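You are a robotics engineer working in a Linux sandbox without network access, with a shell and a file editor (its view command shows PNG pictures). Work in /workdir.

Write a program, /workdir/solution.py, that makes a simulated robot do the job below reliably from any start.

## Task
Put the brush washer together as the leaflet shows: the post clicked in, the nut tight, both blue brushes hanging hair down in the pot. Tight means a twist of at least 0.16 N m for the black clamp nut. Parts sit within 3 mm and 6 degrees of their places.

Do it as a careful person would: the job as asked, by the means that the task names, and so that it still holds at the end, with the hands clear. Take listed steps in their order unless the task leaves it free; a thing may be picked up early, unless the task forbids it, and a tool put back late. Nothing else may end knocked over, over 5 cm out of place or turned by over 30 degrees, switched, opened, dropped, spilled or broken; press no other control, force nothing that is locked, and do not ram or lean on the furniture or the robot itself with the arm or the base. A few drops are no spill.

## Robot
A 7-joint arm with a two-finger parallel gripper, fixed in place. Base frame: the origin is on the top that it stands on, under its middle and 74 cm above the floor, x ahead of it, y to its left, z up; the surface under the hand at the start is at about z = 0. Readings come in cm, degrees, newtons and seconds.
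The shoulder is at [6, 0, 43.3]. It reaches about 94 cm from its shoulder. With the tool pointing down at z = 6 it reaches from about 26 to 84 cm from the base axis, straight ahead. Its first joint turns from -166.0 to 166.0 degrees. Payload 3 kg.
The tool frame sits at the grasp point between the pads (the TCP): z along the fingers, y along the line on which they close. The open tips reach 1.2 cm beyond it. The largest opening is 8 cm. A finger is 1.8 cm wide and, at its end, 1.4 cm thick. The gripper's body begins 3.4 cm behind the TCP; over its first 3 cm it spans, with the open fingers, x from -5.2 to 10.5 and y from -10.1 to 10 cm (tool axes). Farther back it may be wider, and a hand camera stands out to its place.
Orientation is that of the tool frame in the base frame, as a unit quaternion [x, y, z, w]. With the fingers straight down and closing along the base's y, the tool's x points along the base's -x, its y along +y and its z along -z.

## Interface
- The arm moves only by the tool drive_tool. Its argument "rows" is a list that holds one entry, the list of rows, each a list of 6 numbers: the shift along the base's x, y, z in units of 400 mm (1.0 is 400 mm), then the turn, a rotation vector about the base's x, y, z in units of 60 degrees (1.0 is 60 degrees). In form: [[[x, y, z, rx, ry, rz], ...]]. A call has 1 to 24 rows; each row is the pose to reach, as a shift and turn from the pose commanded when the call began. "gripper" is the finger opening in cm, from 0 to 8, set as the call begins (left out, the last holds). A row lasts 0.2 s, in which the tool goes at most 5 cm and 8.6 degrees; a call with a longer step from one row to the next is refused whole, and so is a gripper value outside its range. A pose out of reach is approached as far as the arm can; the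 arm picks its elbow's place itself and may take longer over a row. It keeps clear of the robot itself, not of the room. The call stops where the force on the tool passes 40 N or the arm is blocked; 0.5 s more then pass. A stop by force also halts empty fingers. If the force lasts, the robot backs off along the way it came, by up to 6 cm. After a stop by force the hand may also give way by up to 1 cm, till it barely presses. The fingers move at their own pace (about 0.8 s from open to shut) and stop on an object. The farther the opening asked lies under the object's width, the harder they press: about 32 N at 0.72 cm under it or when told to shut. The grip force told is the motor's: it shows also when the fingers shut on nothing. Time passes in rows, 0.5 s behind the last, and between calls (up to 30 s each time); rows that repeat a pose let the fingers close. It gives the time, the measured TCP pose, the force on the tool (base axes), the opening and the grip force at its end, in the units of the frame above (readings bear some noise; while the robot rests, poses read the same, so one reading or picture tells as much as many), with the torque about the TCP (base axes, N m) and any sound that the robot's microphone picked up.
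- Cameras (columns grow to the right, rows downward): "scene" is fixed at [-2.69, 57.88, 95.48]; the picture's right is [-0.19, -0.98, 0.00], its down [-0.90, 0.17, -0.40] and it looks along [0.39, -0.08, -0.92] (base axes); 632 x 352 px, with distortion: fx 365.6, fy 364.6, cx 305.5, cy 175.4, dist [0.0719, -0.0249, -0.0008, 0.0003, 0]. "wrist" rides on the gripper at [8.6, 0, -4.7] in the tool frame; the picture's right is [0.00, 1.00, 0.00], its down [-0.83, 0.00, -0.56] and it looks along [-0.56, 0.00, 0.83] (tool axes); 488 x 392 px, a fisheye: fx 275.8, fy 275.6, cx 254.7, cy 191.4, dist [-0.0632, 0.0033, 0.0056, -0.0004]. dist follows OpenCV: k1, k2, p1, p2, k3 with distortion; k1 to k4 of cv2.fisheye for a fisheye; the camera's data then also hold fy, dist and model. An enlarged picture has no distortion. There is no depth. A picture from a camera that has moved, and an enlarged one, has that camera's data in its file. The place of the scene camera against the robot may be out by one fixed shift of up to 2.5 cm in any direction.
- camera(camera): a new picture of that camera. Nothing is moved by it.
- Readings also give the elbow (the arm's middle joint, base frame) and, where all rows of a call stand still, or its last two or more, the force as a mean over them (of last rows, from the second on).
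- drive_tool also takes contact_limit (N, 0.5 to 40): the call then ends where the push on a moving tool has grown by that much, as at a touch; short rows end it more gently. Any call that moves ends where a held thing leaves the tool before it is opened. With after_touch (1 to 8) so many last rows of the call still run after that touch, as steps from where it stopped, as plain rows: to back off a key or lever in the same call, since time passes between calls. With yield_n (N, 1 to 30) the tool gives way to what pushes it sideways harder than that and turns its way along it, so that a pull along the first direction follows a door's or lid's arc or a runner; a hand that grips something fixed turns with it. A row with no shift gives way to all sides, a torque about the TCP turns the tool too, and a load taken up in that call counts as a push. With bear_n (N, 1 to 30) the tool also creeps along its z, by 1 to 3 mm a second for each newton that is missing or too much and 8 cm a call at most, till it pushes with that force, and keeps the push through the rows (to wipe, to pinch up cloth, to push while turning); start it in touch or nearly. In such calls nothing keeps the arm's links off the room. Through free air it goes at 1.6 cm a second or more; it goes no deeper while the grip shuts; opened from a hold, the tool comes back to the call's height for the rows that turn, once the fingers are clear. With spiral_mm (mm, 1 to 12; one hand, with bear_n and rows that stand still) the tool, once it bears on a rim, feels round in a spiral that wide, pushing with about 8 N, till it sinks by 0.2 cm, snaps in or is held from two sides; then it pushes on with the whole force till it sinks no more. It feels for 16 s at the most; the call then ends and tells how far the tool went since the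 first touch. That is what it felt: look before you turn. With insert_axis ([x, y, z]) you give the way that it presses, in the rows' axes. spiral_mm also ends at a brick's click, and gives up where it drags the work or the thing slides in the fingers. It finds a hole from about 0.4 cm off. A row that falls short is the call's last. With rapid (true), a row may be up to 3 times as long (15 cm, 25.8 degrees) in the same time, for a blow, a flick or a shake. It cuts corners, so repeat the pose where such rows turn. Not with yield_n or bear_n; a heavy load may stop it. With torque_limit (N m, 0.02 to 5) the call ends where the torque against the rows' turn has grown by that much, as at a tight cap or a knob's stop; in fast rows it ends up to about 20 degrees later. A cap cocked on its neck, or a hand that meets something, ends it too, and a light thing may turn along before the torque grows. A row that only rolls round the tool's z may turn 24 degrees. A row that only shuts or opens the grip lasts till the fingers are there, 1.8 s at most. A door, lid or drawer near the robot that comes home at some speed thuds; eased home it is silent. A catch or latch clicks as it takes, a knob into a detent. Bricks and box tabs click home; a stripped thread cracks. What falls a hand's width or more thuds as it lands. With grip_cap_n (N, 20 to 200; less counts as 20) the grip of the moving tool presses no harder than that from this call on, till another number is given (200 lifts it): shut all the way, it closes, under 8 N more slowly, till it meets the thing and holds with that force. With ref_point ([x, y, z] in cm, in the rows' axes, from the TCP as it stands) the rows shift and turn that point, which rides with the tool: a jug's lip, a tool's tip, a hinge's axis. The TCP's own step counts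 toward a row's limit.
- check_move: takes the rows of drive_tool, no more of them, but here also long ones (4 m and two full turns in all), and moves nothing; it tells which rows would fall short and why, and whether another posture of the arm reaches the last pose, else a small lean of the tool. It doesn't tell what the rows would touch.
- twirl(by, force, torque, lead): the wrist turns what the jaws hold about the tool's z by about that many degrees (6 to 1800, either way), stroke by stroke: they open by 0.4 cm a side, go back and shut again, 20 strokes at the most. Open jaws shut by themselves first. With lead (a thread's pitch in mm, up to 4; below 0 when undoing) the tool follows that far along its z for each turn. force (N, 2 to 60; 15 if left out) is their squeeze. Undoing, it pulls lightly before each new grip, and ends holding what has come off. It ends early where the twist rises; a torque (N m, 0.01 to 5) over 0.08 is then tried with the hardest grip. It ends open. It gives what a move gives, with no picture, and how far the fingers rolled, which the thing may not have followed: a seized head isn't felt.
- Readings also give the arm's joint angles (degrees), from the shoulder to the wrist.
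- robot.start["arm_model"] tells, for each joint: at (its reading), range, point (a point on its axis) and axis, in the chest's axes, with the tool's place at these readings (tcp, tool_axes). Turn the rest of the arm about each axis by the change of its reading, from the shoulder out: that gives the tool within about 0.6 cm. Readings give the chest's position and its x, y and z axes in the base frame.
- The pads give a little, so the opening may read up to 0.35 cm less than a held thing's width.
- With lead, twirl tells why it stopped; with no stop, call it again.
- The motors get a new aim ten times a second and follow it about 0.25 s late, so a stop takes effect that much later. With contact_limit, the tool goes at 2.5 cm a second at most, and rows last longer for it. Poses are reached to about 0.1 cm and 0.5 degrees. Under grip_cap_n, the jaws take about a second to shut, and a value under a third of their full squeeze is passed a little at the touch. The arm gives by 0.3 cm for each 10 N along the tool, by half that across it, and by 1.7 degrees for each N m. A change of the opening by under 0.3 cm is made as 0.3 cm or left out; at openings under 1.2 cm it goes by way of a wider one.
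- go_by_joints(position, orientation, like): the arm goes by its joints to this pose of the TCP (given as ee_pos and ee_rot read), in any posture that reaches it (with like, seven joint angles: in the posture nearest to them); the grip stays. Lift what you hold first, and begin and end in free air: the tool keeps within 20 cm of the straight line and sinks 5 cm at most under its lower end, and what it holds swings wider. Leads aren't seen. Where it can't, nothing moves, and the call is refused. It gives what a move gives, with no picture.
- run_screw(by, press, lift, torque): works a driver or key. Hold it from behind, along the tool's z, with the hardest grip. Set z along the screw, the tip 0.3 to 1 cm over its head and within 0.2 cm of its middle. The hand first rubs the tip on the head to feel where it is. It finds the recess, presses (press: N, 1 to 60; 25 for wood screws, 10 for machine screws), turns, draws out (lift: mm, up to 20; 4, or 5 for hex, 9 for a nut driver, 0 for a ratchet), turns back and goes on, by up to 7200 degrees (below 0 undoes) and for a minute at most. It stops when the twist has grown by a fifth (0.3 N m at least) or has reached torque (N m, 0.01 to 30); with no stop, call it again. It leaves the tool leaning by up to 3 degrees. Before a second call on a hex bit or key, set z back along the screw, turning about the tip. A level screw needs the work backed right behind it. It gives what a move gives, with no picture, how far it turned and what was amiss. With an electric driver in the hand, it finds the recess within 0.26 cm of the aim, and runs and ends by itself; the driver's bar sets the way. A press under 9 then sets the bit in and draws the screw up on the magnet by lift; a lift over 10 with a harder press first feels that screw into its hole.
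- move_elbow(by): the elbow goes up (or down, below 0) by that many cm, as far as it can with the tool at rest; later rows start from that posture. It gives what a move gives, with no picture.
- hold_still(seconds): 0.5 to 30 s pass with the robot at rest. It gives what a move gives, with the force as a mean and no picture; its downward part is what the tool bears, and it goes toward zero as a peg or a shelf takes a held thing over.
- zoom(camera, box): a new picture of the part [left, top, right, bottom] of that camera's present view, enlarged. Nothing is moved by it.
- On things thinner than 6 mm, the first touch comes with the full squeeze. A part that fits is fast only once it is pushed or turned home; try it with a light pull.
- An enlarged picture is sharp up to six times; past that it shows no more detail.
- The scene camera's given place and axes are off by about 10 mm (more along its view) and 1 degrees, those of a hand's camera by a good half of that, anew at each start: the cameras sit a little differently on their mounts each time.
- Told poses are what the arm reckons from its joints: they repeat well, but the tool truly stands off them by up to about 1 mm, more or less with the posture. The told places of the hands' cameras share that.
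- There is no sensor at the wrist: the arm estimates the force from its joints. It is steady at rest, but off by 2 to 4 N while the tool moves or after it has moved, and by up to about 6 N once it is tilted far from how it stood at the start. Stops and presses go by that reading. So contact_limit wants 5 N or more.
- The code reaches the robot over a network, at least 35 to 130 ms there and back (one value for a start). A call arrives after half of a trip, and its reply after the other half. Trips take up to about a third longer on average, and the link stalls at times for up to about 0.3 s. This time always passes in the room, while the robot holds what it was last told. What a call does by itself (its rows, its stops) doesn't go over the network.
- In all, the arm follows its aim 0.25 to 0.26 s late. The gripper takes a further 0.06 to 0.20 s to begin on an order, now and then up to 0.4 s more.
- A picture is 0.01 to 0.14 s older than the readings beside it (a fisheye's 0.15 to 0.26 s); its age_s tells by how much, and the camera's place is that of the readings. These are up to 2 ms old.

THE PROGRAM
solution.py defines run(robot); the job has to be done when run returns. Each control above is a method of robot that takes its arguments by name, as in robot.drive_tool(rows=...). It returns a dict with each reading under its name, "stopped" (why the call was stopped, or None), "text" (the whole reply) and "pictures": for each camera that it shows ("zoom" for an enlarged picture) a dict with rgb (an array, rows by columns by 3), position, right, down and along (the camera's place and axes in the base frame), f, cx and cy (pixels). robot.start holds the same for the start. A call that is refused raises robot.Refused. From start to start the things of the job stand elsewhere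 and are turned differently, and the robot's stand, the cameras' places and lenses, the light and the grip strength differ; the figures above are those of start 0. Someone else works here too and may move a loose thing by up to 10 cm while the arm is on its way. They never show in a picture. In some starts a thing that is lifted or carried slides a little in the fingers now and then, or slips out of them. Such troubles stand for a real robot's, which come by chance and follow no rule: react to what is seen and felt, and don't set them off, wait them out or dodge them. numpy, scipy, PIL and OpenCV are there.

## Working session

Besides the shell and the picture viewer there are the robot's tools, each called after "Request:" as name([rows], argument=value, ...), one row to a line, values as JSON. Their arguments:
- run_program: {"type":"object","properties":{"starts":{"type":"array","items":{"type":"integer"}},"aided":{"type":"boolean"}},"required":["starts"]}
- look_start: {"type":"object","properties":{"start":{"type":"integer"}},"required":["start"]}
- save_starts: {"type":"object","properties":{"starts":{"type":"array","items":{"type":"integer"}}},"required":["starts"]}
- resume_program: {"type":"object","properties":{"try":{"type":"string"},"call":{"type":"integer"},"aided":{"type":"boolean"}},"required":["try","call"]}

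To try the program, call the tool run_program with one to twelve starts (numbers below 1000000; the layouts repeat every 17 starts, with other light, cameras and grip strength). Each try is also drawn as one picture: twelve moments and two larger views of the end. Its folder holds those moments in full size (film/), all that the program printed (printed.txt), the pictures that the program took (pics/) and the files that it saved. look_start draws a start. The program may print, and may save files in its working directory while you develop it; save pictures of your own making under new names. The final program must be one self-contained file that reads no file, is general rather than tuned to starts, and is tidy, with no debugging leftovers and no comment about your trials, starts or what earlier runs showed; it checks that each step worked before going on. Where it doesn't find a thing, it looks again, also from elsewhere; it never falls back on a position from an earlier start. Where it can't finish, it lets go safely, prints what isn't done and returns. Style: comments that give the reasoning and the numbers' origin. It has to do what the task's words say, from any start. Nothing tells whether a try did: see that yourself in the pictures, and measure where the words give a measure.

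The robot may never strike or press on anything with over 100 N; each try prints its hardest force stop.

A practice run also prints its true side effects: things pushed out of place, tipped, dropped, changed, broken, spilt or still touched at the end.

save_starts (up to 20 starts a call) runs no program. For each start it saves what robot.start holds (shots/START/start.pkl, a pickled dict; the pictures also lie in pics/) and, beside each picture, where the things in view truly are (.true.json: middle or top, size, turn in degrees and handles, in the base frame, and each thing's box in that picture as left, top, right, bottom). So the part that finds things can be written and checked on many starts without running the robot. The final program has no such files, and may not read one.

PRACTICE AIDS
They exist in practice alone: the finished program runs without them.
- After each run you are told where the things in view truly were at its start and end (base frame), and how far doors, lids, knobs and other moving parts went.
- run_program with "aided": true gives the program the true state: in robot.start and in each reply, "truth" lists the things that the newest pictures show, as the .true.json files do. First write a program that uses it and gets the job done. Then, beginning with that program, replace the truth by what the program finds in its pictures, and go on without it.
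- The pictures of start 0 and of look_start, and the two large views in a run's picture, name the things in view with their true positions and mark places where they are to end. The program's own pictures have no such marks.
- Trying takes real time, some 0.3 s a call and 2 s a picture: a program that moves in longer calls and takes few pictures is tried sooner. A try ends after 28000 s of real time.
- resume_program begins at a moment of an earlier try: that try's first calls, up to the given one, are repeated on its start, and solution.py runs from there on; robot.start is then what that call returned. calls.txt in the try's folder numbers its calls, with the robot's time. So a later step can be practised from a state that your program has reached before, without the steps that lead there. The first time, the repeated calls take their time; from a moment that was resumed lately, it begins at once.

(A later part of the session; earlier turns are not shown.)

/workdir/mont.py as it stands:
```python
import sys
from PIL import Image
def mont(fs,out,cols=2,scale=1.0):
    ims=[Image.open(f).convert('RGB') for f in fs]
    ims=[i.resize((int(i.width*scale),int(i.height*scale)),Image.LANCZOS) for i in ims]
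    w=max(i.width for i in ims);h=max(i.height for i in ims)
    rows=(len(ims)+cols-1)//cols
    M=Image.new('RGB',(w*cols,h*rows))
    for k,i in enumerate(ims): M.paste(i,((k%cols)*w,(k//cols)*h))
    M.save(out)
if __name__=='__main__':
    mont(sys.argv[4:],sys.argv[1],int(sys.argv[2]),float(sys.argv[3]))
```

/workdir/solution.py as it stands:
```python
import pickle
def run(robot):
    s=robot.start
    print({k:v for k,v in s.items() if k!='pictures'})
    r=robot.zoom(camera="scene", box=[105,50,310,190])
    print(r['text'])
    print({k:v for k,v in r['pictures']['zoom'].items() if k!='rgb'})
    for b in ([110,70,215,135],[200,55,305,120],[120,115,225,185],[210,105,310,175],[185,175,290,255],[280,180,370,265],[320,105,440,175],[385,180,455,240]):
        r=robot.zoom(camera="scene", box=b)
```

View /workdir/tmp/a.png

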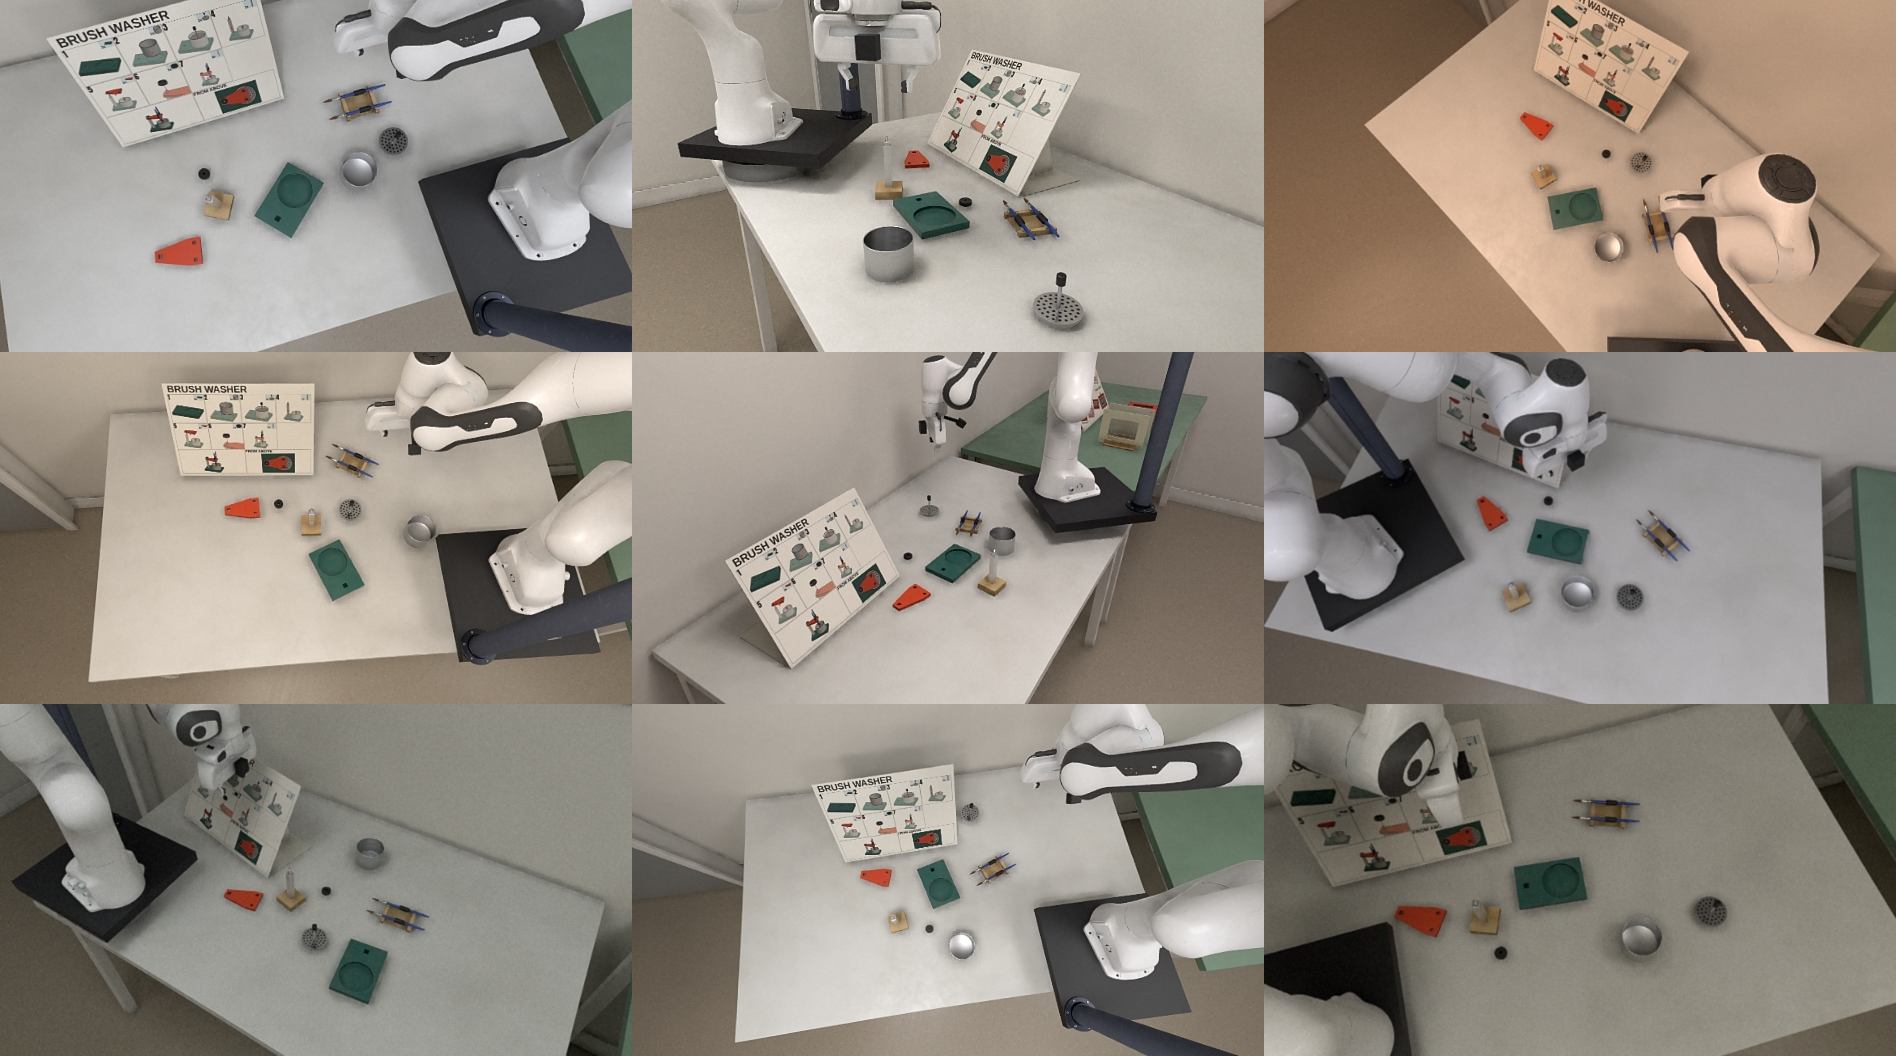

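View /workdir/tmp/b.png

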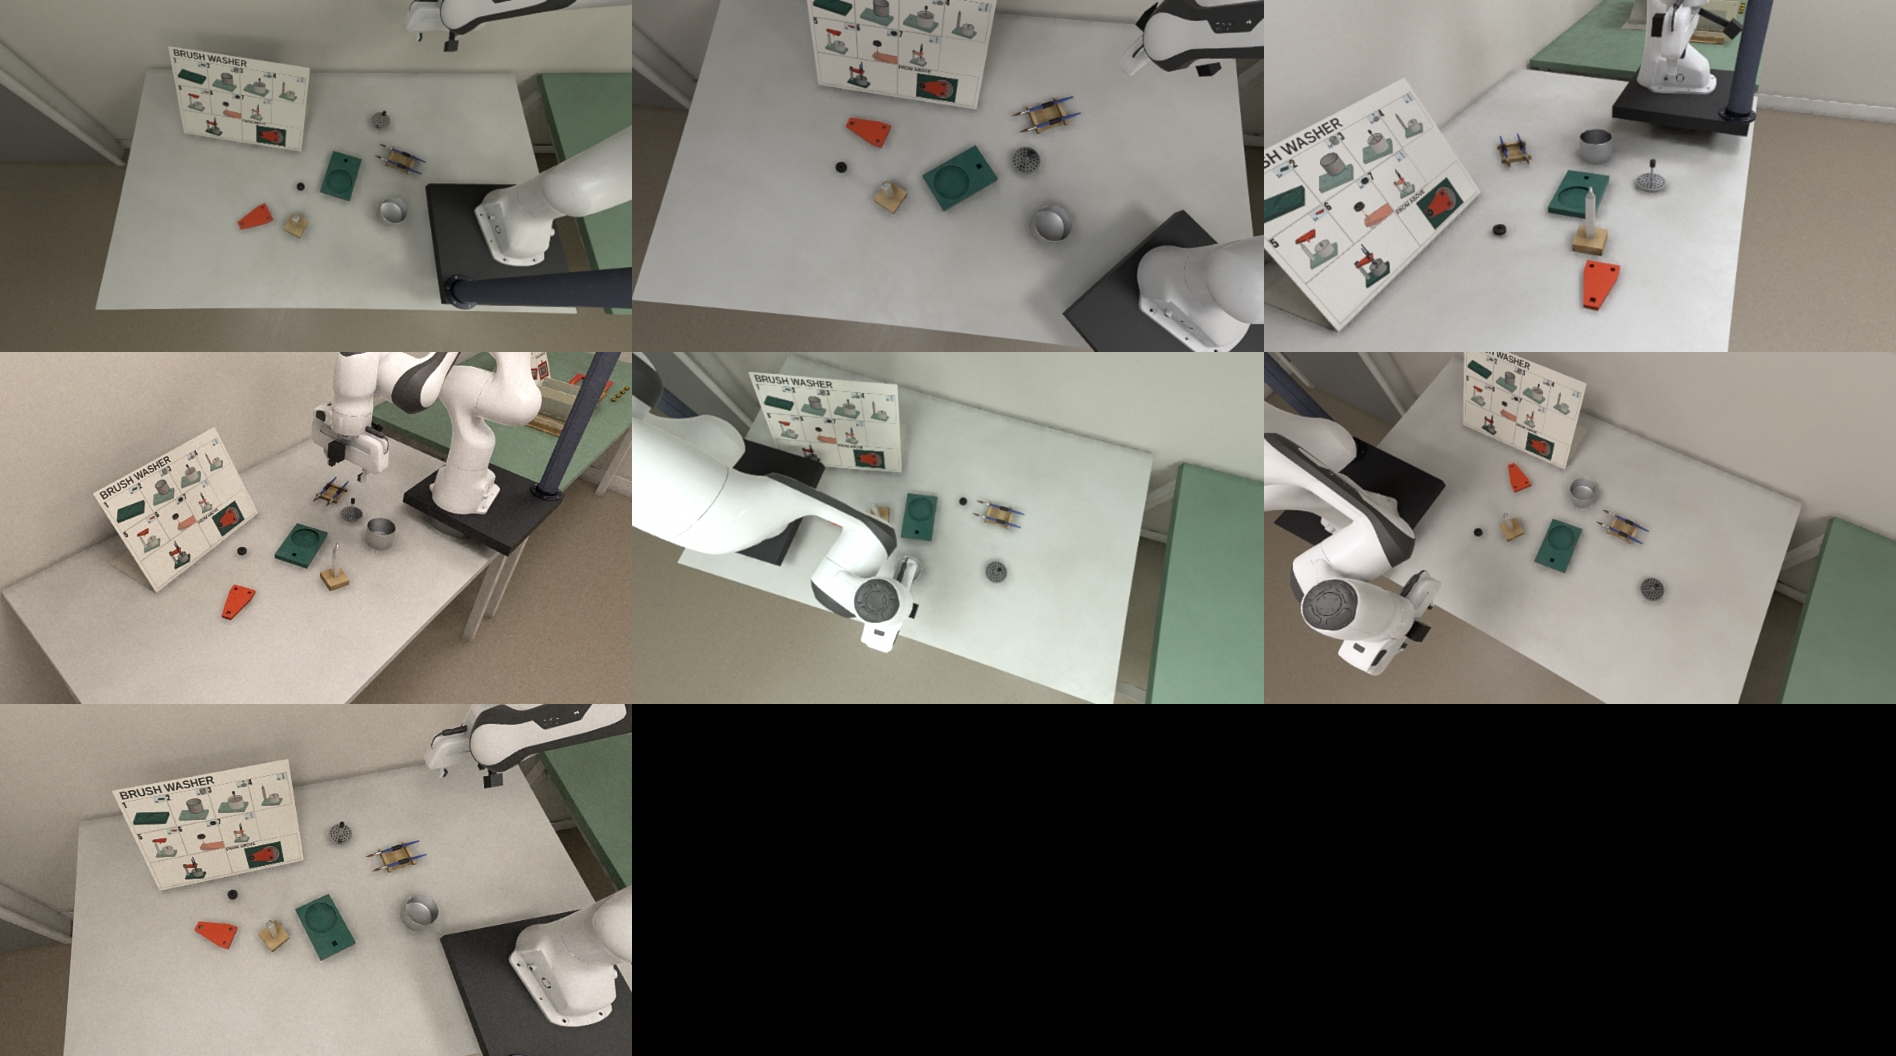

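```bash
cd /workdir; cat > dev_base.py <<'E'
import numpy as np, pickle
from scipy.spatial.transform import Rotation as Rot
def down(yaw):
    # tool x at heading yaw (deg), z down
    a=np.radians(yaw); x=np.array([np.cos(a),np.sin(a),0]); z=np.array([0,0,-1.])
    return np.c_[x,np.cross(z,x),z]
class Arm:
    def __init__(s,robot):
        s.r=robot; s.last=robot.start; s.sync(); s.log=[]
    def sync(s):
        s.p=np.array(s.last['ee_pos'],float); s.R=Rot.from_quat(s.last['ee_rot']).as_matrix()
    def move(s,p=None,R=None,step=4.0,rstep=8.0,hold=0,v=False,**kw):
        p=s.p if p is None else np.array(p,float); R=s.R if R is None else R
        d=p-s.p; w=Rot.from_matrix(R@s.R.T).as_rotvec()
        n=max(1,int(np.ceil(max(np.linalg.norm(d)/step,np.degrees(np.linalg.norm(w))/rstep))))
        k=0
        while k<n:
            m=min(n-k,24-hold)
            rows=[list(map(float,np.r_[d*i/n/40,np.degrees(w)*i/n/60])) for i in range(1,m+1)]
            k+=m
            if k==n: rows+=[rows[-1]]*hold
            s.last=s.r.drive_tool(rows=[rows],**kw)
            s.p=s.p+d*m/n; s.R=Rot.from_rotvec(w*m/n).as_matrix()@s.R
            if v: print(s.last['text'])
            if s.last['stopped']:
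                print('STOP',s.last['stopped']); s.sync(); break
        e=Rot.from_matrix(Rot.from_quat(s.last['ee_rot']).as_matrix()@R.T).as_rotvec()
        print('move',np.round(p,2),'err',np.round(s.last['ee_pos']-p,2),np.round(np.degrees(e),2),'F',s.last['wrist_force'],'w',s.last['width'],s.last['gripper_force'],'q',s.last['joint angles'],list(s.last.get('pictures',{})))
        return s.last
    def shot(s,name,box=None,cam='wrist'):
        r=s.r.zoom(camera=cam,box=[int(b) for b in box]) if box is not None else s.r.camera(camera=cam)
        pic=list(r['pictures'].values())[0]
        s.log.append((name,pic,{k:v for k,v in s.last.items() if k!='pictures'}))
        return r
    def save(s): pickle.dump(s.log,open('log.pkl','wb'))
def fish_px(pic,P):
    d=np.array(P,float)-pic['position']; c=np.array([d@pic['right'],d@pic['down'],d@pic['along']])
    r=np.hypot(c[0],c[1]); th=np.arctan2(r,c[2]); k=pic['dist']
    td=th*(1+k[0]*th**2+k[1]*th**4+k[2]*th**6+k[3]*th**8)
    return np.array([pic['cx']+pic['f']*td*c[0]/r,pic['cy']+pic['fy']*td*c[1]/r])
E
cat dev_base.py > solution.py; cat >> solution.py <<'E'
def run(robot):
    a=Arm(robot)
    T={t['name']:t for t in robot.start['truth']}
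    def view(name,P,yaw,dist,half):
        R=down(yaw); P=np.array(P,float)
        along=R@np.array([-.35,0,.937]); cam=P-along*dist
        p=cam-R@np.array([8.6,0,-4.7])
        a.move([a.p[0],a.p[1],max(a.p[2],24)])
        a.move([p[0],p[1],max(p[2],24)],R)
        a.move(p,R,hold=2,v=(name=='foot'))
        r=a.shot(name); 
        if name=='foot': print(r['text'],r.keys())
        c=fish_px(r['pictures']['wrist'],P)
        b=[max(0,c[0]-half*1.245),max(0,c[1]-half),min(488,c[0]+half*1.245),min(392,c[1]+half)]
        r=a.shot(name+'_z',b)
        if name=='foot': print(r['text'],r.keys())
    view('brush',[41.7,23.4,1.6],180,17,120)
    view('sieve',[52.4,37.2,3.5],180,17,75)
    view('pot',[23.1,23.1,3],220,20,85)
    view('foot',[25,48.1,1.8],195,20,125)
    view('post',[25.1,62,12],240,14,70)
    view('hanger',[29.5,77.6,1],60,15,120)
    a.save()
    print(robot.check_move(rows=[[[0,0,.2,0,0,0],[.4,.4,.2,0,0,0]]]))
E
```

```text
(no output)
```

Request:
run_program(starts=[0], aided=true)

```text
start 0: the program ran to its end; ended at 31 s after 31 calls; force stops 0; side effects: none; picture: runs/003_start0/film.png
truly, at the start (base frame, cm): brush washer foot middle [25.0, 48.1, 0.9], turned 15.0 degrees; steel rinsing pot middle [23.1, 23.1, 3.0], turned -81.0 degrees; rinsing sieve middle [52.4, 37.2, 3.5], turned -28.0 degrees; red brush hanger middle [29.5, 77.6, 0.5], turned -120.0 degrees; blue wash brush middle [39.2, 23.1, 1.6], turned 7.0 degrees; blue wash brush middle [44.0, 23.7, 1.6], turned 7.0 degrees; square washer post middle [25.1, 62.0, 7.3], turned -62.0 degrees; black clamp nut middle [39.4, 71.6, 0.7], turned -122.0 degrees; double brush rest middle [41.7, 22.8, 0.8], turned -83.0 degrees
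truly, at the end (base frame, cm): brush washer foot middle [25.0, 48.1, 0.9], turned 15.0 degrees; steel rinsing pot middle [23.1, 23.1, 3.0], turned -81.0 degrees; rinsing sieve middle [52.4, 37.2, 3.5], turned -28.0 degrees; red brush hanger middle [29.5, 77.6, 0.5], turned -120.0 degrees; blue wash brush middle [39.2, 23.1, 1.6], turned 7.0 degrees; blue wash brush middle [44.0, 23.7, 1.6], turned 7.0 degrees; square washer post middle [25.1, 62.0, 7.3], turned -62.0 degrees; black clamp nut middle [39.4, 71.6, 0.7], turned -122.0 degrees; small peg block middle [25.1, 62.0, 1.0], turned -62.0 degrees; leaflet middle [55.1, 71.1, 13.3], turned -88.0 degrees
131.9, -13.4, 34.8, 61.4] []
move [26.95 65.2  24.  ] err [ 0.01  0.04 -0.03] [-0.1  -0.06  0.16] F [0.2, 0.1, 0.4] w 7.99 0.0 q [46.3, 41.3, 31.0, 93.7, -25.6, 52.3, 26.8] []
move [26.95 65.2  20.42] err [-0.02 -0.04 -0.02] [ 0.06 -0.1  -0.1 ] F [-0.1, 0.7, 1.0] w 7.99 0.2 q [47.3, 44.4, 29.3, 94.0, -27.3, 48.7, 28.0] []
move [26.95 65.2  24.  ] err [ 0.09 -0.06 -0.02] [ 0.11 -0.2  -0.1 ] F [0.2, 0.6, -0.1] w 7.99 0.1 q [46.3, 41.0, 30.7, 94.2, -25.4, 51.7, 26.9] []
move [27.82 74.7  24.  ] err [-0.16 -2.5  -0.04] [ 0.1   0.06 47.66] F [1.1, 1.3, 0.9] w 7.99 0.1 q [113.2, 88.7, -90.2, 66.8, 89.0, 90.7, 118.7] []
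move [27.82 74.7  10.36] err [-0.27 -2.59  6.1 ] [ 0.1   0.06 47.66] F [-0.4, 0.0, -0.1] w 7.99 0.1 q [112.8, 92.4, -84.5, 66.0, 90.1, 84.0, 118.9] []
{'stopped': None, 'text': 'would fall short: row 2 (row 2: joint 7 at its end (1 is at the shoulder); short by 22.3 cm and 0.0 degrees; no clear posture reaches the last pose from here)', 'would fall short': 'row 2 (row 2: joint 7 at its end (1 is at the shoulder); short by 22.3 cm and 0.0 degrees; no clear posture reaches the last pose from here)', 'truth': [{'name': 'brush washer foot', 'centre': [25.0, 48.1, 0.9], 'size': [15.6, 10.4, 1.8], 'yaw': 15.0, 'tilt': 0, 'foot_top_z': [0.0, 1.8]}, {'name': 'steel rinsing pot', 'centre': [23.1, 23.1, 3.0], 'size': [8.4, 8.4, 6.0], 'yaw': -81.0, 'tilt': 0, 'foot_top_z': [0.0, 6.0]}, {'name': 'rinsing sieve', 'centre': [52.4, 37.2, 3.5], 'size': [7.2, 7.2, 7.0], 'yaw': -28.0, 'tilt': 0, 'foot_top_z': [0.0, 7.0]}, {'name': 'red brush hanger', 'centre': [29.5, 77.6, 0.5], 'size': [10.7, 6.4, 1.0], 'yaw': -120.0, 'tilt': 0, 'foot_top_z': [0.0, 1.0]}, {'name': 'blue wash brush', 'centre': [39.2, 23.1, 1.6], 'size': [1.4, 1.4, 16.8], 'yaw': 7.0, 'tilt': 90, 'foot_top_z': [0.9, 2.3]}, {'name': 'blue wash brush', 'centre': [44.0, 23.7, 1.6], 'size': [1.4, 1.4, 16.8], 'yaw': 7.0, 'tilt': 90, 'foot_top_z': [0.9, 2.3]}, {'name': 'square washer post', 'centre': [25.1, 62.0, 7.3], 'size': [1.6, 1.6, 13.4], 'yaw': -62.0, 'tilt': 0, 'foot_top_z': [0.6, 14.0]}, {'name': 'black clamp nut', 'centre': [39.4, 71.6, 0.7], 'size': [2.8, 2.8, 1.3], 'yaw': -122.0, 'tilt': 0, 'foot_top_z': [0.0, 1.3]}, {'name': 'small peg block', 'centre': [25.1, 62.0, 1.0], 'size': [6.0, 6.0, 2.0], 'yaw': -62.0, 'tilt': 0, 'foot_top_z': [0.0, 2.0]}, {'name': 'leaflet', 'centre': [55.1, 71.1, 13.3], 'size': [42.0, 19.3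, 26.5], 'yaw': -88.0, 'tilt': 0, 'foot_top_z': [0.0, 26.5]}], 'pictures': {}}
```

```bash
cd /workdir; cut -c1-700 runs/003_start0/printed.txt; ls runs/003_start0 runs/003_start0/pics; python3 mont.py tmp/a.png 4 1 runs/003_start0/pics/0*_{wrist,zoom}.png
```

```text
move [46.87 12.52 30.06] err [ 0.01 -0.02  0.01] [0. 0. 0.] F [-0.1, 0.0, 0.1] w 7.99 0.0 q [14.6, -8.2, 2.5, 149.9, 0.6, 38.3, 16.6] []
move [44.35 23.4  24.  ] err [-0.04  0.04 -0.08] [-0.11  0.    0.  ] F [-0.3, 2.6, 1.3] w 7.99 0.0 q [21.1, 3.9, 10.2, 147.2, -1.7, 29.0, 32.7] []
move [44.35 23.4  12.83] err [-0.05 -0.01 -0.02] [0. 0. 0.] F [-0.7, -0.1, 2.6] w 7.99 0.1 q [24.1, 22.9, 5.4, 144.8, -9.6, 12.6, 38.5] []
move [44.35 23.4  24.  ] err [-0.06 -0.06 -0.03] [0. 0. 0.] F [-1.0, 1.9, -0.2] w 7.99 0.1 q [20.1, 3.7, 11.1, 147.5, -1.5, 28.9, 32.4] []
move [55.05 37.2  24.  ] err [-0.    0.   -0.06] [-0.23  0.23  0.  ] F [-0.7, 1.0, -0.4] w 7.99 0.1 q [26.6, 26.5, 11.0, 112.5, -7.4, 41.9, 42.1] []
move [55.05 37.2  14.73] err [ 0.02 -0.04  0.03] [0. 0. 0.] F [-0.5, 0.7, 2.1] w 7.99 0.2 q [28.2, 37.1, 8.8, 111.3, -10.0, 32.3, 43.7] []
move [55.05 37.2  24.  ] err [-0.02 -0.06 -0.08] [0. 0. 0.] F [-0.6, 0.0, 2.0] w 7.99 0.0 q [26.7, 26.4, 10.8, 112.9, -7.3, 41.4, 41.9] []
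move [24.33 24.13 24.  ] err [ 0.02 -0.04 -0.06] [ 0.15 -0.07 -0.12] F [-0.5, 0.4, 0.6] w 7.99 0.0 q [37.1, -19.6, 20.5, 173.3, 15.8, 25.7, 2.2] []
move [24.33 24.13 17.04] err [-0.04  0.01  0.01] [-0.25  0.03 -0.12] F [0.7, 1.6, 1.5] w 7.99 0.0 q [27.8, 0.5, 24.3, 172.2, -2.7, 7.5, 14.9] []
move [24.33 24.13 24.  ] err [0.01 0.03 0.01] [ 0.04 -0.11  0.13] F [0.3, 3.2, 1.0] w 7.99 0.1 q [37.6, -19.6, 19.8, 173.2, 15.0, 25.9, 2.8] []
move [26.55 48.51 24.  ] err [-0.05  0.03 -0.09] [-0.33 -0.16  0.06] F [-0.6, 0.6, 1.3] w 7.99 0.0 q [38.1, 16.2, 28.3, 131.6, -13.7, 35.1, 61.9] []
clock: 18.3
ee_pos: [26.55, 48.45, 15.81]
ee_rot: [-0.131, 0.991, -0.001, 0.001]
wrist_force: [0.3, -0.4, 0.2]
mean force: [0.47, 0.3, 0.05]
moment: [0.31, -0.02, 0.05]
width: 7.99
gripper_force: 0.0
joint angles: [43.2, 27.4, 21.4, 130.3, -23.1, 25.8, 68.3]
elbow: [19.49, 16.81, 67.8]
joints allow a turn about the tool's z of: [110.0, -300.0]
chest position: [0.02, 0.01, 43.3]
chest axes: [[1.0, 0.0, 0.0], [0.0, 1.0, 0.0], [0.0, 0.0, 1.0]]
move [26.55 48.51 15.84] err [ 0.   -0.06 -0.03] [-0.1  -0.13  0.06] F [0.3, -0.4, 0.2] w 7.99 0.0 q [43.2, 27.4, 21.4, 130.3, -23.1, 25.8, 68.3] []
taken dict_keys(['stopped', 'text', 'taken', 'truth', 'pictures'])
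1.02 times; it has an f, cx and cy of its own dict_keys(['stopped', 'text', '1.02 times; it has an f, cx and cy of its own', 'truth', 'pictures'])
move [26.55 48.51 24.  ] err [ 0.01 -0.04 -0.02] [-0.1  -0.13  0.06] F [-0.2, 1.9, 1.1] w 7.99 0.0 q [38.1, 15.9, 28.3, 131.9, -13.4, 34.8, 61.4] []
move [26.95 65.2  24.  ] err [ 0.01  0.04 -0.03] [-0.1  -0.06  0.16] F [0.2, 0.1, 0.4] w 7.99 0.0 q [46.3, 41.3, 31.0, 93.7, -25.6, 52.3, 26.8] []
move [26.95 65.2  20.42] err [-0.02 -0.04 -0.02] [ 0.06 -0.1  -0.1 ] F [-0.1, 0.7, 1.0] w 7.99 0.2 q [47.3, 44.4, 29.3, 94.0, -27.3, 48.7, 28.0] []
move [26.95 65.2  24.  ] err [ 0.09 -0.06 -0.02] [ 0.11 -0.2  -0.1 ] F [0.2, 0.6, -0.1] w 7.99 0.1 q [46.3, 41.0, 30.7, 94.2, -25.4, 51.7, 26.9] []
move [27.82 74.7  24.  ] err [-0.16 -2.5  -0.04] [ 0.1   0.06 47.66] F [1.1, 1.3, 0.9] w 7.99 0.1 q [113.2, 88.7, -90.2, 66.8, 89.0, 90.7, 118.7] []
move [27.82 74.7  10.36] err [-0.27 -2.59  6.1 ] [ 0.1   0.06 47.66] F [-0.4, 0.0, -0.1] w 7.99 0.1 q [112.8, 92.4, -84.5, 66.0, 90.1, 84.0, 118.9] []
{'stopped': None, 'text': 'would fall short: row 2 (row 2: joint 7 at its end (1 is at the shoulder); short by 22.3 cm and 0.0 degrees; no clear posture reaches the last pose from here)', 'would fall short': 'row 2 (row 2: joint 7 at its end (1 is at the shoulder); short by 22.3 cm and 0.0 degrees; no clear posture reaches the last pose from here)', 'truth': [{'name': 'brush washer foot', 'centre': [25.0, 48.1, 0.9], 'size': [15.6, 10.4, 1.8], 'yaw': 15.0, 'tilt': 0, 'foot_top_z': [0.0, 1.8]}, {'name': 'steel rinsing pot', 'centre': [23.1, 23.1, 3.0], 'size': [8.4, 8.4, 6.0], 'yaw': -81.0, 'tilt': 0, 'foot_top_z': [0.0, 6.0]}, {'name': 'rinsing sieve', 'centre': [52.4, 37.2, 3.5], 'size': [7
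runs/003_start0:
calls.txt
film
film.png
log.pkl
pics
printed.txt
solution.py

runs/003_start0/pics:
000_scene.json
000_scene.png
000_wrist.json
000_wrist.png
004_wrist.json
004_wrist.png
005_zoom.json
005_zoom.png
010_wrist.json
010_wrist.png
011_zoom.json
011_zoom.png
016_wrist.json
016_wrist.png
017_zoom.json
017_zoom.png
022_wrist.json
022_wrist.png
023_zoom.json
023_zoom.png
027_wrist.json
027_wrist.png
028_zoom.json
028_zoom.png
034_wrist.json
034_wrist.png
035_zoom.json
035_zoom.png
```

View /workdir/tmp/a.png

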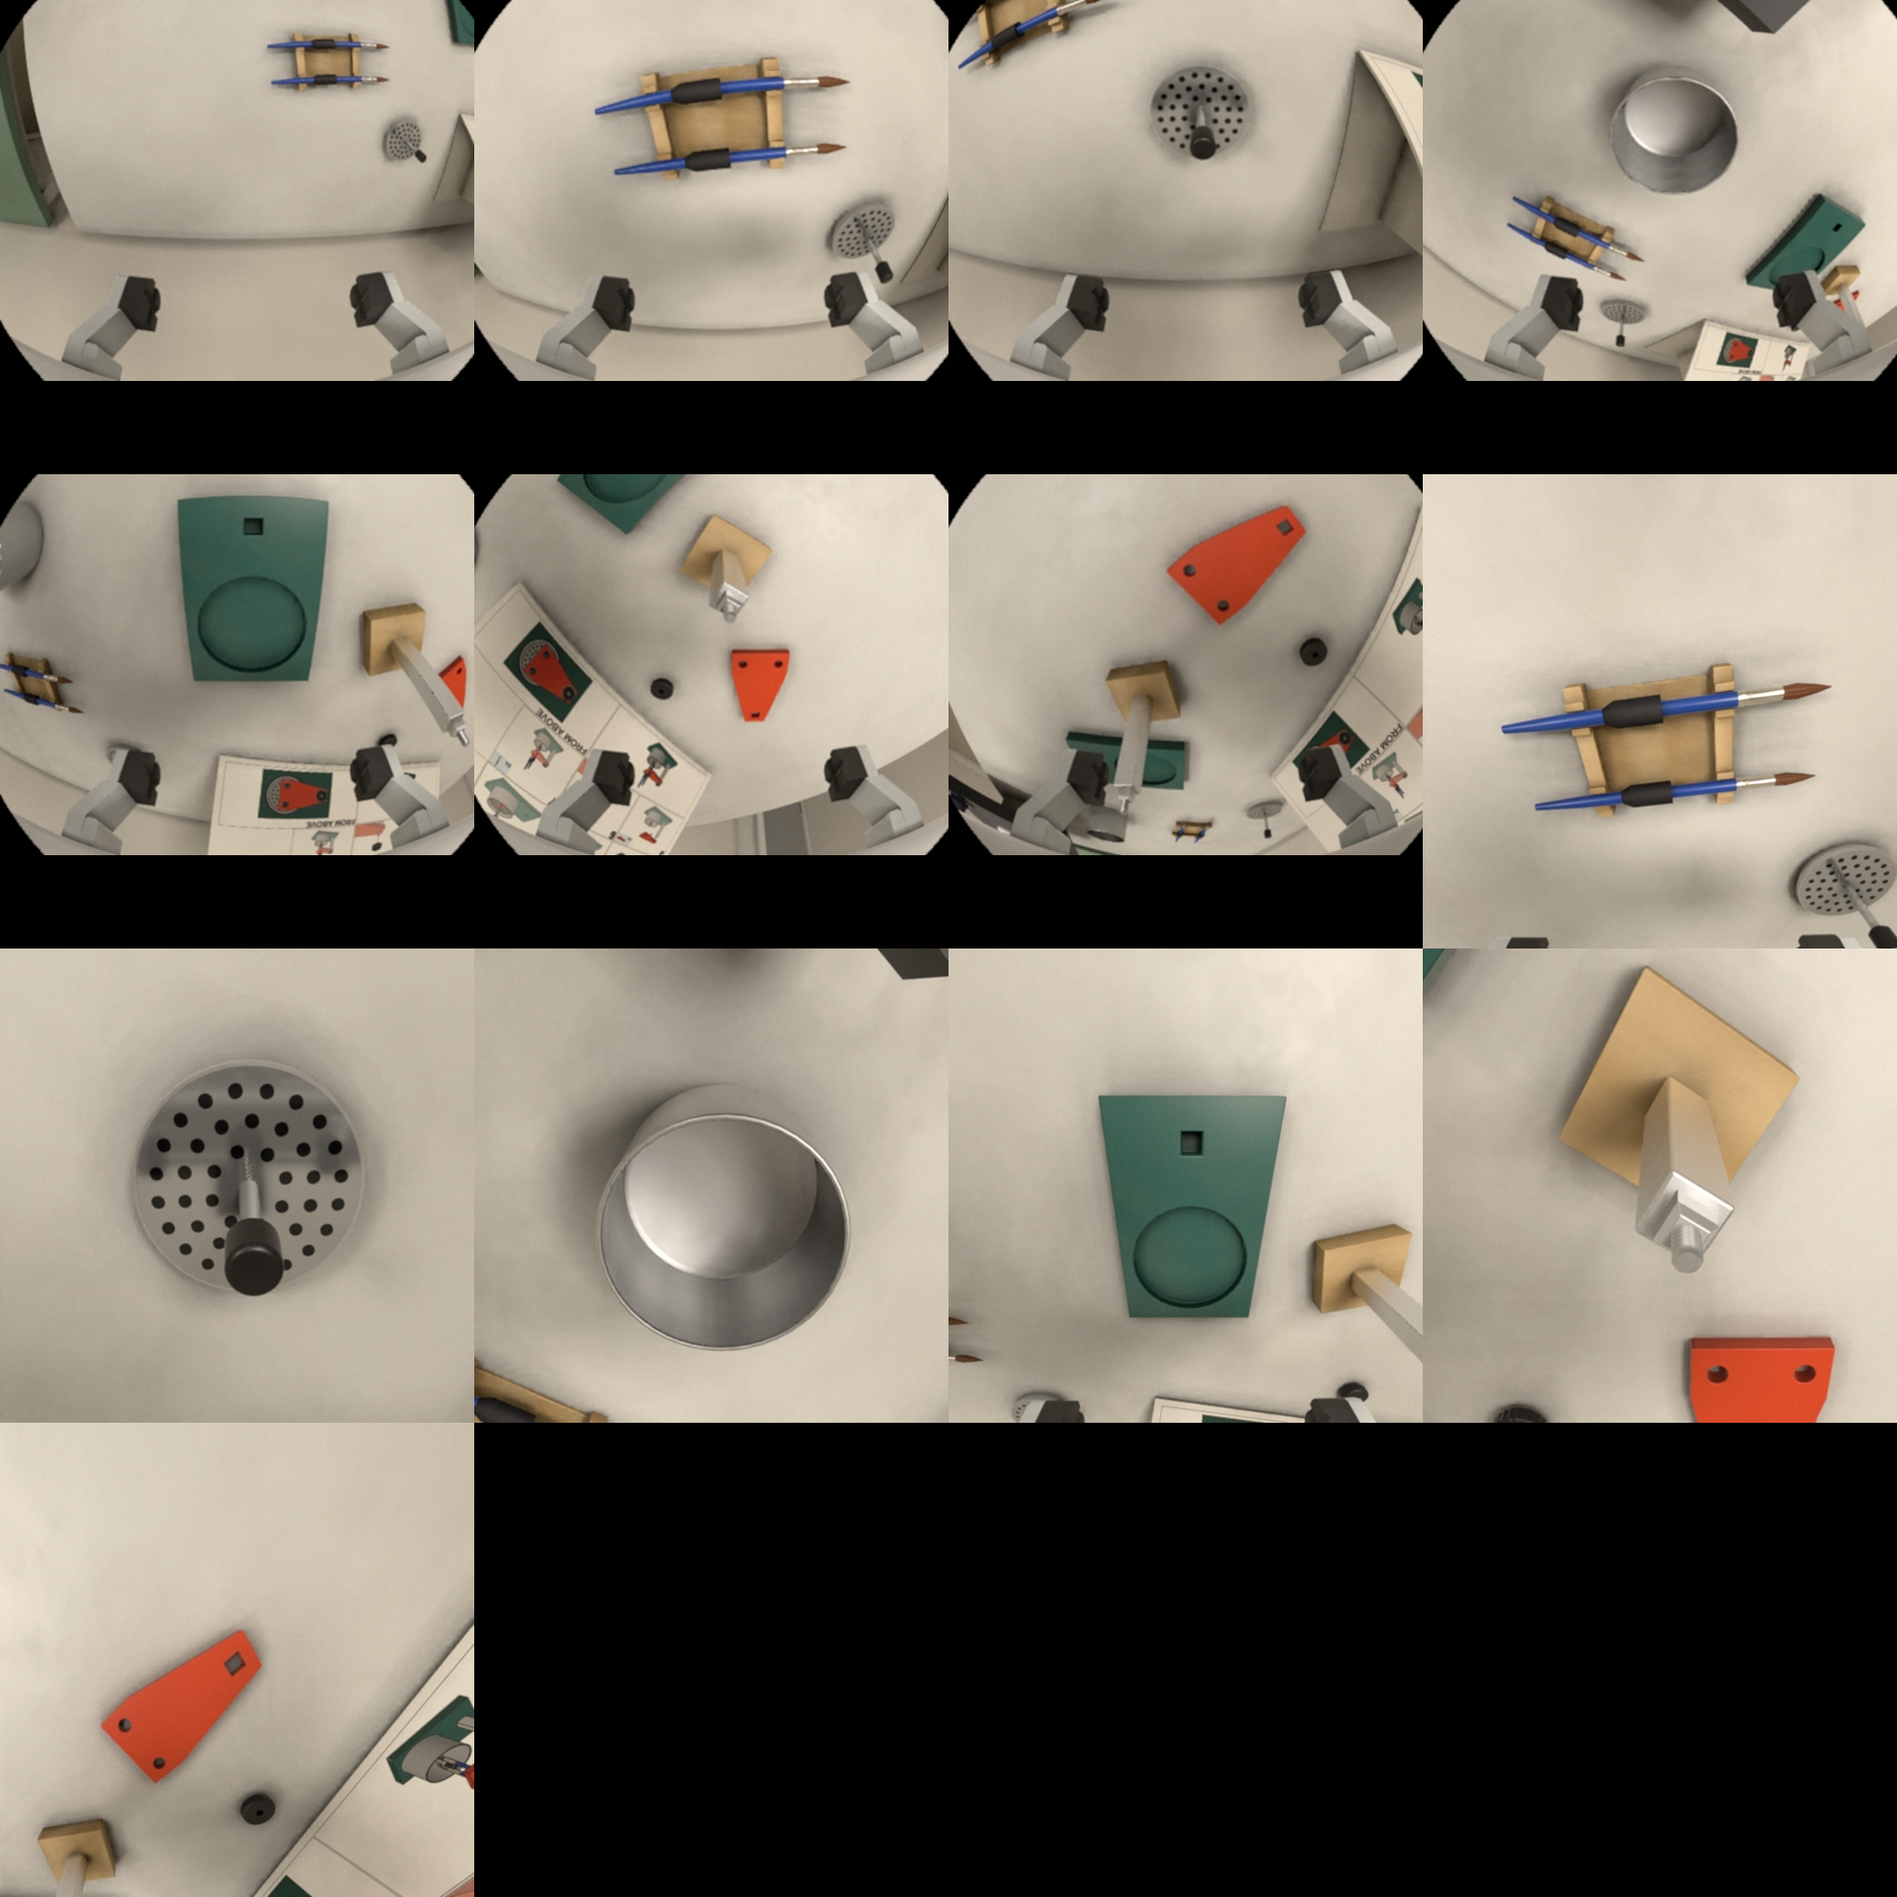

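```bash
cd /workdir; python3 - <<'E'
import pickle,numpy as np
from scipy.spatial.transform import Rotation as Rot
np.set_printoptions(precision=4,suppress=True,linewidth=200)
L=pickle.load(open('runs/003_start0/log.pkl','rb'))
for n,p,r in L:
    R=Rot.from_quat(r['ee_rot']).as_matrix()
    print(n,p['rgb'].shape,R.T@(p['position']-r['ee_pos']),R.T@p['right'],R.T@p['along'],{k:v for k,v in p.items() if k in('f','cx','cy','fy','age_s')})
for i in range(17):
    try: s=pickle.load(open(f'shots/{i}/start.pkl','rb'))
    except: continue
    p=s['pictures']['wrist'];R=Rot.from_quat(s['ee_rot']).as_matrix()
    print(i,p['rgb'].shape,R.T@(p['position']-s['ee_pos']),R.T@p['right'],R.T@p['along'],{k:v for k,v in p.items() if k in('f','cx','cy','fy','dist')}, s['joint angles'], s['pictures']['scene']['rgb'].shape,s['pictures']['scene']['model'])
print(s['arm_model'])
E
python3 mont.py tmp/a.png 4 0.8 $(for i in 0 1 2 3 4 5 6 7 8 9 10 11 13 14 15 16; do echo shots/$i/pics/000_wrist.png; done); pip list 2>/dev/null; free -g
```

```text
brush (392, 488, 3) [ 8.65  0.04 -4.7 ] [ 0.001   1.     -0.0002] [-0.5616  0.0007  0.8274] {'f': 275.8, 'cx': 254.7, 'cy': 191.4, 'fy': 275.6, 'age_s': 0.223}
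brush_z (488, 488, 3) [ 8.65  0.03 -4.71] [ 0.001   1.     -0.0002] [-0.5617  0.0007  0.8274] {'f': 305.7, 'cx': 246.5, 'cy': 358.9, 'age_s': 0.223}
sieve (392, 488, 3) [ 8.67  0.03 -4.65] [ 0.0011  1.     -0.0003] [-0.5614  0.0009  0.8275] {'f': 275.8, 'cx': 254.7, 'cy': 191.4, 'fy': 275.6, 'age_s': 0.23}
sieve_z (488, 488, 3) [ 8.67  0.03 -4.65] [ 0.0011  1.     -0.0003] [-0.5614  0.0009  0.8276] {'f': 608.3, 'cx': 244.4, 'cy': 416.1, 'age_s': 0.209}
pot (392, 488, 3) [ 8.6462  0.0425 -4.6921] [ 0.001   1.     -0.0004] [-0.5616  0.0009  0.8274] {'f': 275.8, 'cx': 254.7, 'cy': 191.4, 'fy': 275.6, 'age_s': 0.215}
pot_z (488, 488, 3) [ 8.6462  0.0425 -4.6921] [ 0.001   1.     -0.0005] [-0.5616  0.001   0.8274] {'f': 520.4, 'cx': 247.0, 'cy': 396.2, 'age_s': 0.205}
foot (392, 488, 3) [ 8.6487  0.0303 -4.675 ] [ 0.0015  1.     -0.    ] [-0.5616  0.0008  0.8274] {'f': 275.8, 'cx': 254.7, 'cy': 191.4, 'fy': 275.6, 'age_s': 0.201}
foot_z (488, 488, 3) [ 8.6487  0.0303 -4.675 ] [ 0.0015  1.     -0.    ] [-0.5616  0.0008  0.8274] {'f': 281.7, 'cx': 243.1, 'cy': 357.0, 'age_s': 0.204}
post (392, 488, 3) [ 8.618   0.0811 -4.675 ] [0.0011 1.     0.0001] [-0.5625  0.0005  0.8269] {'f': 275.8, 'cx': 254.7, 'cy': 191.4, 'fy': 275.6, 'age_s': 0.225}
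post_z (488, 488, 3) [ 8.618   0.0811 -4.675 ] [0.001  1.     0.0001] [-0.5625  0.0005  0.8269] {'f': 660.2, 'cx': 250.5, 'cy': 427.3, 'age_s': 0.204}
hanger (392, 488, 3) [ 8.6182 -0.0875 -4.746 ] [0.0012 1.     0.0015] [-0.5618 -0.0005  0.8273] {'f': 275.8, 'cx': 254.7, 'cy': 191.4, 'fy': 275.6, 'age_s': 0.204}
hanger_z (488, 488, 3) [ 8.6213 -0.097  -4.746 ] [0.0014 1.0001 0.0016] [-0.5619 -0.0005  0.8272] {'f': 273.0, 'cx': 134.9, 'cy': 406.9, 'age_s': 0.228}
0 (392, 488, 3) [ 8.69  0.01 -4.68] [0.0007 1.     0.    ] [-0.5615  0.0004  0.8275] {'f': 275.8, 'cx': 254.7, 'cy': 191.4, 'fy': 275.6, 'dist': array([-0.0632,  0.0033,  0.0056, -0.0004])} [14.6, -8.2, 2.5, 149.9, 0.6, 38.3, 16.6] (352, 632, 3) radial
1 (392, 488, 3) [ 8.4794  0.0531 -4.6531] [-0.0007  1.     -0.0008] [-0.5641  0.0002  0.8257] {'f': 275.8, 'cx': 254.7, 'cy': 191.4, 'fy': 275.6, 'dist': array([-0.0632,  0.0033,  0.0056, -0.0004])} [35.1, -1.8, 1.0, 150.0, 0.1, 31.8, 36.1] (352, 632, 3) radial
2 (392, 488, 3) [ 8.44  0.02 -4.66] [ 0.0006  1.     -0.0006] [-0.5625  0.0009  0.8268] {'f': 275.8, 'cx': 254.7, 'cy': 191.4, 'fy': 275.6, 'dist': array([-0.0632,  0.0033,  0.0056, -0.0004])} [59.6, 0.8, 0.4, 138.9, 0.0, 40.3, 59.9] (352, 632, 3) radial
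3 (392, 488, 3) [ 8.6398 -0.1073 -4.69  ] [ 0.0009  1.     -0.0001] [-0.5625  0.0005  0.8268] {'f': 275.8, 'cx': 254.7, 'cy': 191.4, 'fy': 275.6, 'dist': array([-0.0632,  0.0033,  0.0056, -0.0004])} [2.4, -15.6, 2.8, 152.7, 1.1, 42.9, 4.3] (352, 632, 3) radial
4 (392, 488, 3) [ 8.5   0.04 -4.67] [0.0006 1.     0.0007] [-0.5622 -0.0003  0.827 ] {'f': 275.8, 'cx': 254.7, 'cy': 191.4, 'fy': 275.6, 'dist': array([-0.0632,  0.0033,  0.0056, -0.0004])} [45.4, -8.2, 2.6, 146.2, 0.5, 42.0, 47.5] (352, 632, 3) radial
5 (392, 488, 3) [ 8.63 -0.1  -4.69] [-0.0018  1.     -0.0004] [-0.5624 -0.0006  0.8269] {'f': 275.8, 'cx': 254.7, 'cy': 191.4, 'fy': 275.6, 'dist': array([-0.0632,  0.0033,  0.0056, -0.0004])} [-16.5, -2.4, -1.3, 151.0, -0.1, 31.4, -17.6] (352, 632, 3) radial
6 (392, 488, 3) [ 8.65  0.09 -4.68] [0.0001 1.     0.0003] [-0.5623 -0.0002  0.8269] {'f': 275.8, 'cx': 254.7, 'cy': 191.4, 'fy': 275.6, 'dist': array([-0.0632,  0.0033,  0.0056, -0.0004])} [80.9, 12.0, 0.5, 130.1, -0.2, 37.9, 81.5] (352, 632, 3) radial
7 (392, 488, 3) [ 8.4899  0.057  -4.67  ] [0.001  1.     0.0016] [-0.5641 -0.0007  0.8258] {'f': 275.8, 'cx': 254.7, 'cy': 191.4, 'fy': 275.6, 'dist': array([-0.0632,  0.0033,  0.0056, -0.0004])} [67.5, -11.1, 2.3, 158.2, 0.8, 32.9, 69.1] (352, 632, 3) radial
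8 (392, 488, 3) [ 8.5208 -0.0729 -4.6971] [-0.0004  1.      0.0009] [-0.5608 -0.0009  0.828 ] {'f': 275.8, 'cx': 254.7, 'cy': 191.4, 'fy': 275.6, 'dist': array([-0.0632,  0.0033,  0.0056, -0.0004])} [21.6, -9.9, 2.2, 148.8, 0.5, 41.0, 23.3] (352, 632, 3) radial
9 (392, 488, 3) [ 8.49   0.003 -4.69 ] [-0.0003  1.     -0.0005] [-0.5623  0.0003  0.8269] {'f': 275.8, 'cx': 254.7, 'cy': 191.4, 'fy': 275.6, 'dist': array([-0.0632,  0.0033,  0.0056, -0.0004])} [51.6, 0.3, 0.4, 144.6, 0.0, 35.1, 52.0] (352, 632, 3) radial
10 (392, 488, 3) [ 8.5995  0.0828 -4.6628] [0.001  1.     0.0002] [-0.5633  0.0004  0.8263] {'f': 275.8, 'cx': 254.7, 'cy': 191.4, 'fy': 275.6, 'dist': array([-0.0632,  0.0033,  0.0056, -0.0004])} [27.4, 1.9, 0.2, 134.3, 0.0, 43.9, 27.7] (352, 632, 3) radial
11 (392, 488, 3) [ 8.64  0.06 -4.66] [-0.0002  1.      0.0004] [-0.5621 -0.0005  0.8271] {'f': 275.8, 'cx': 254.7, 'cy': 191.4, 'fy': 275.6, 'dist': array([-0.0632,  0.0033,  0.0056, -0.0004])} [-28.4, -4.3, -0.9, 150.0, -0.1, 34.3, -29.1] (352, 632, 3) radial
13 (392, 488, 3) [ 8.5201  0.0223 -4.6799] [ 0.0015  1.     -0.0014] [-0.5615  0.0021  0.8274] {'f': 275.8, 'cx': 254.7, 'cy': 191.4, 'fy': 275.6, 'dist': array([-0.0632,  0.0033,  0.0056, -0.0004])} [51.8, -17.9, 52.8, 149.9, 21.0, 43.0, 87.7] (352, 632, 3) radial
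14 (392, 488, 3) [ 8.55 -0.09 -4.68] [-0.0007  1.     -0.0004] [-0.5633 -0.0001  0.8263] {'f': 275.8, 'cx': 254.7, 'cy': 191.4, 'fy': 275.6, 'dist': array([-0.0632,  0.0033,  0.0056, -0.0004])} [3.9, -15.2, -18.1, 147.2, -6.4, 47.5, -9.3] (352, 632, 3) radial
15 (392, 488, 3) [ 8.6499 -0.0673 -4.68  ] [ 0.0003  1.     -0.0006] [-0.5613  0.0007  0.8276] {'f': 275.8, 'cx': 254.7, 'cy': 191.4, 'fy': 275.6, 'dist': array([-0.0632,  0.0033,  0.0056, -0.0004])} [-25.2, 9.7, 10.0, 137.1, -3.1, 33.4, -12.7] (352, 632, 3) radial
16 (392, 488, 3) [ 8.6601  0.0627 -4.7   ] [0.0018 1.     0.0016] [-0.5623 -0.0003  0.8268] {'f': 275.8, 'cx': 254.7, 'cy': 191.4, 'fy': 275.6, 'dist': array([-0.0632,  0.0033,  0.0056, -0.0004])} [-23.0, -13.1, -0.7, 156.0, -0.3, 37.0, -23.5] (352, 632, 3) radial
{'at': [-23.0, -13.09, -0.75, 156.02, -0.25, 37.04, -23.49], 'range': [[-164.0, 164.0], [-99.0, 99.0], [-164.0, 164.0], [6.0, 174.0], [-164.0, 164.0], [-33.0, 179.0], [-209.0, 119.0]], 'point': [[6.0, 0.0, 0.0], [6.0, 0.0, 0.0], [-0.59, 2.8, 30.78], [6.77, -0.44, 32.65], [34.01, -12.34, 6.98], [34.01, -12.34, 6.98], [42.09, -15.85, -3.72]], 'axis': [[0.0, 0.0, 1.0], [0.3907, 0.9205, 0.0], [-0.2084, 0.0885, 0.974], [0.4024, 0.9155, 0.003], [0.5527, -0.2403, -0.798], [0.3992, 0.9169, 0.0003], [0.0005, 0.0001, -1.0]], 'slides': [False, False, False, False, False, False, False], 'tcp': [42.09, -15.85, -13.72], 'tool_axes': [[-1.0, 0.0006, -0.0005], [0.0006, 1.0, 0.0001], [0.0005, 0.0001, -1.0]]}
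               total        used        free      shared  buff/cache   available
Mem:               3           0           3           0           0           3
Swap:              0           0           0
```

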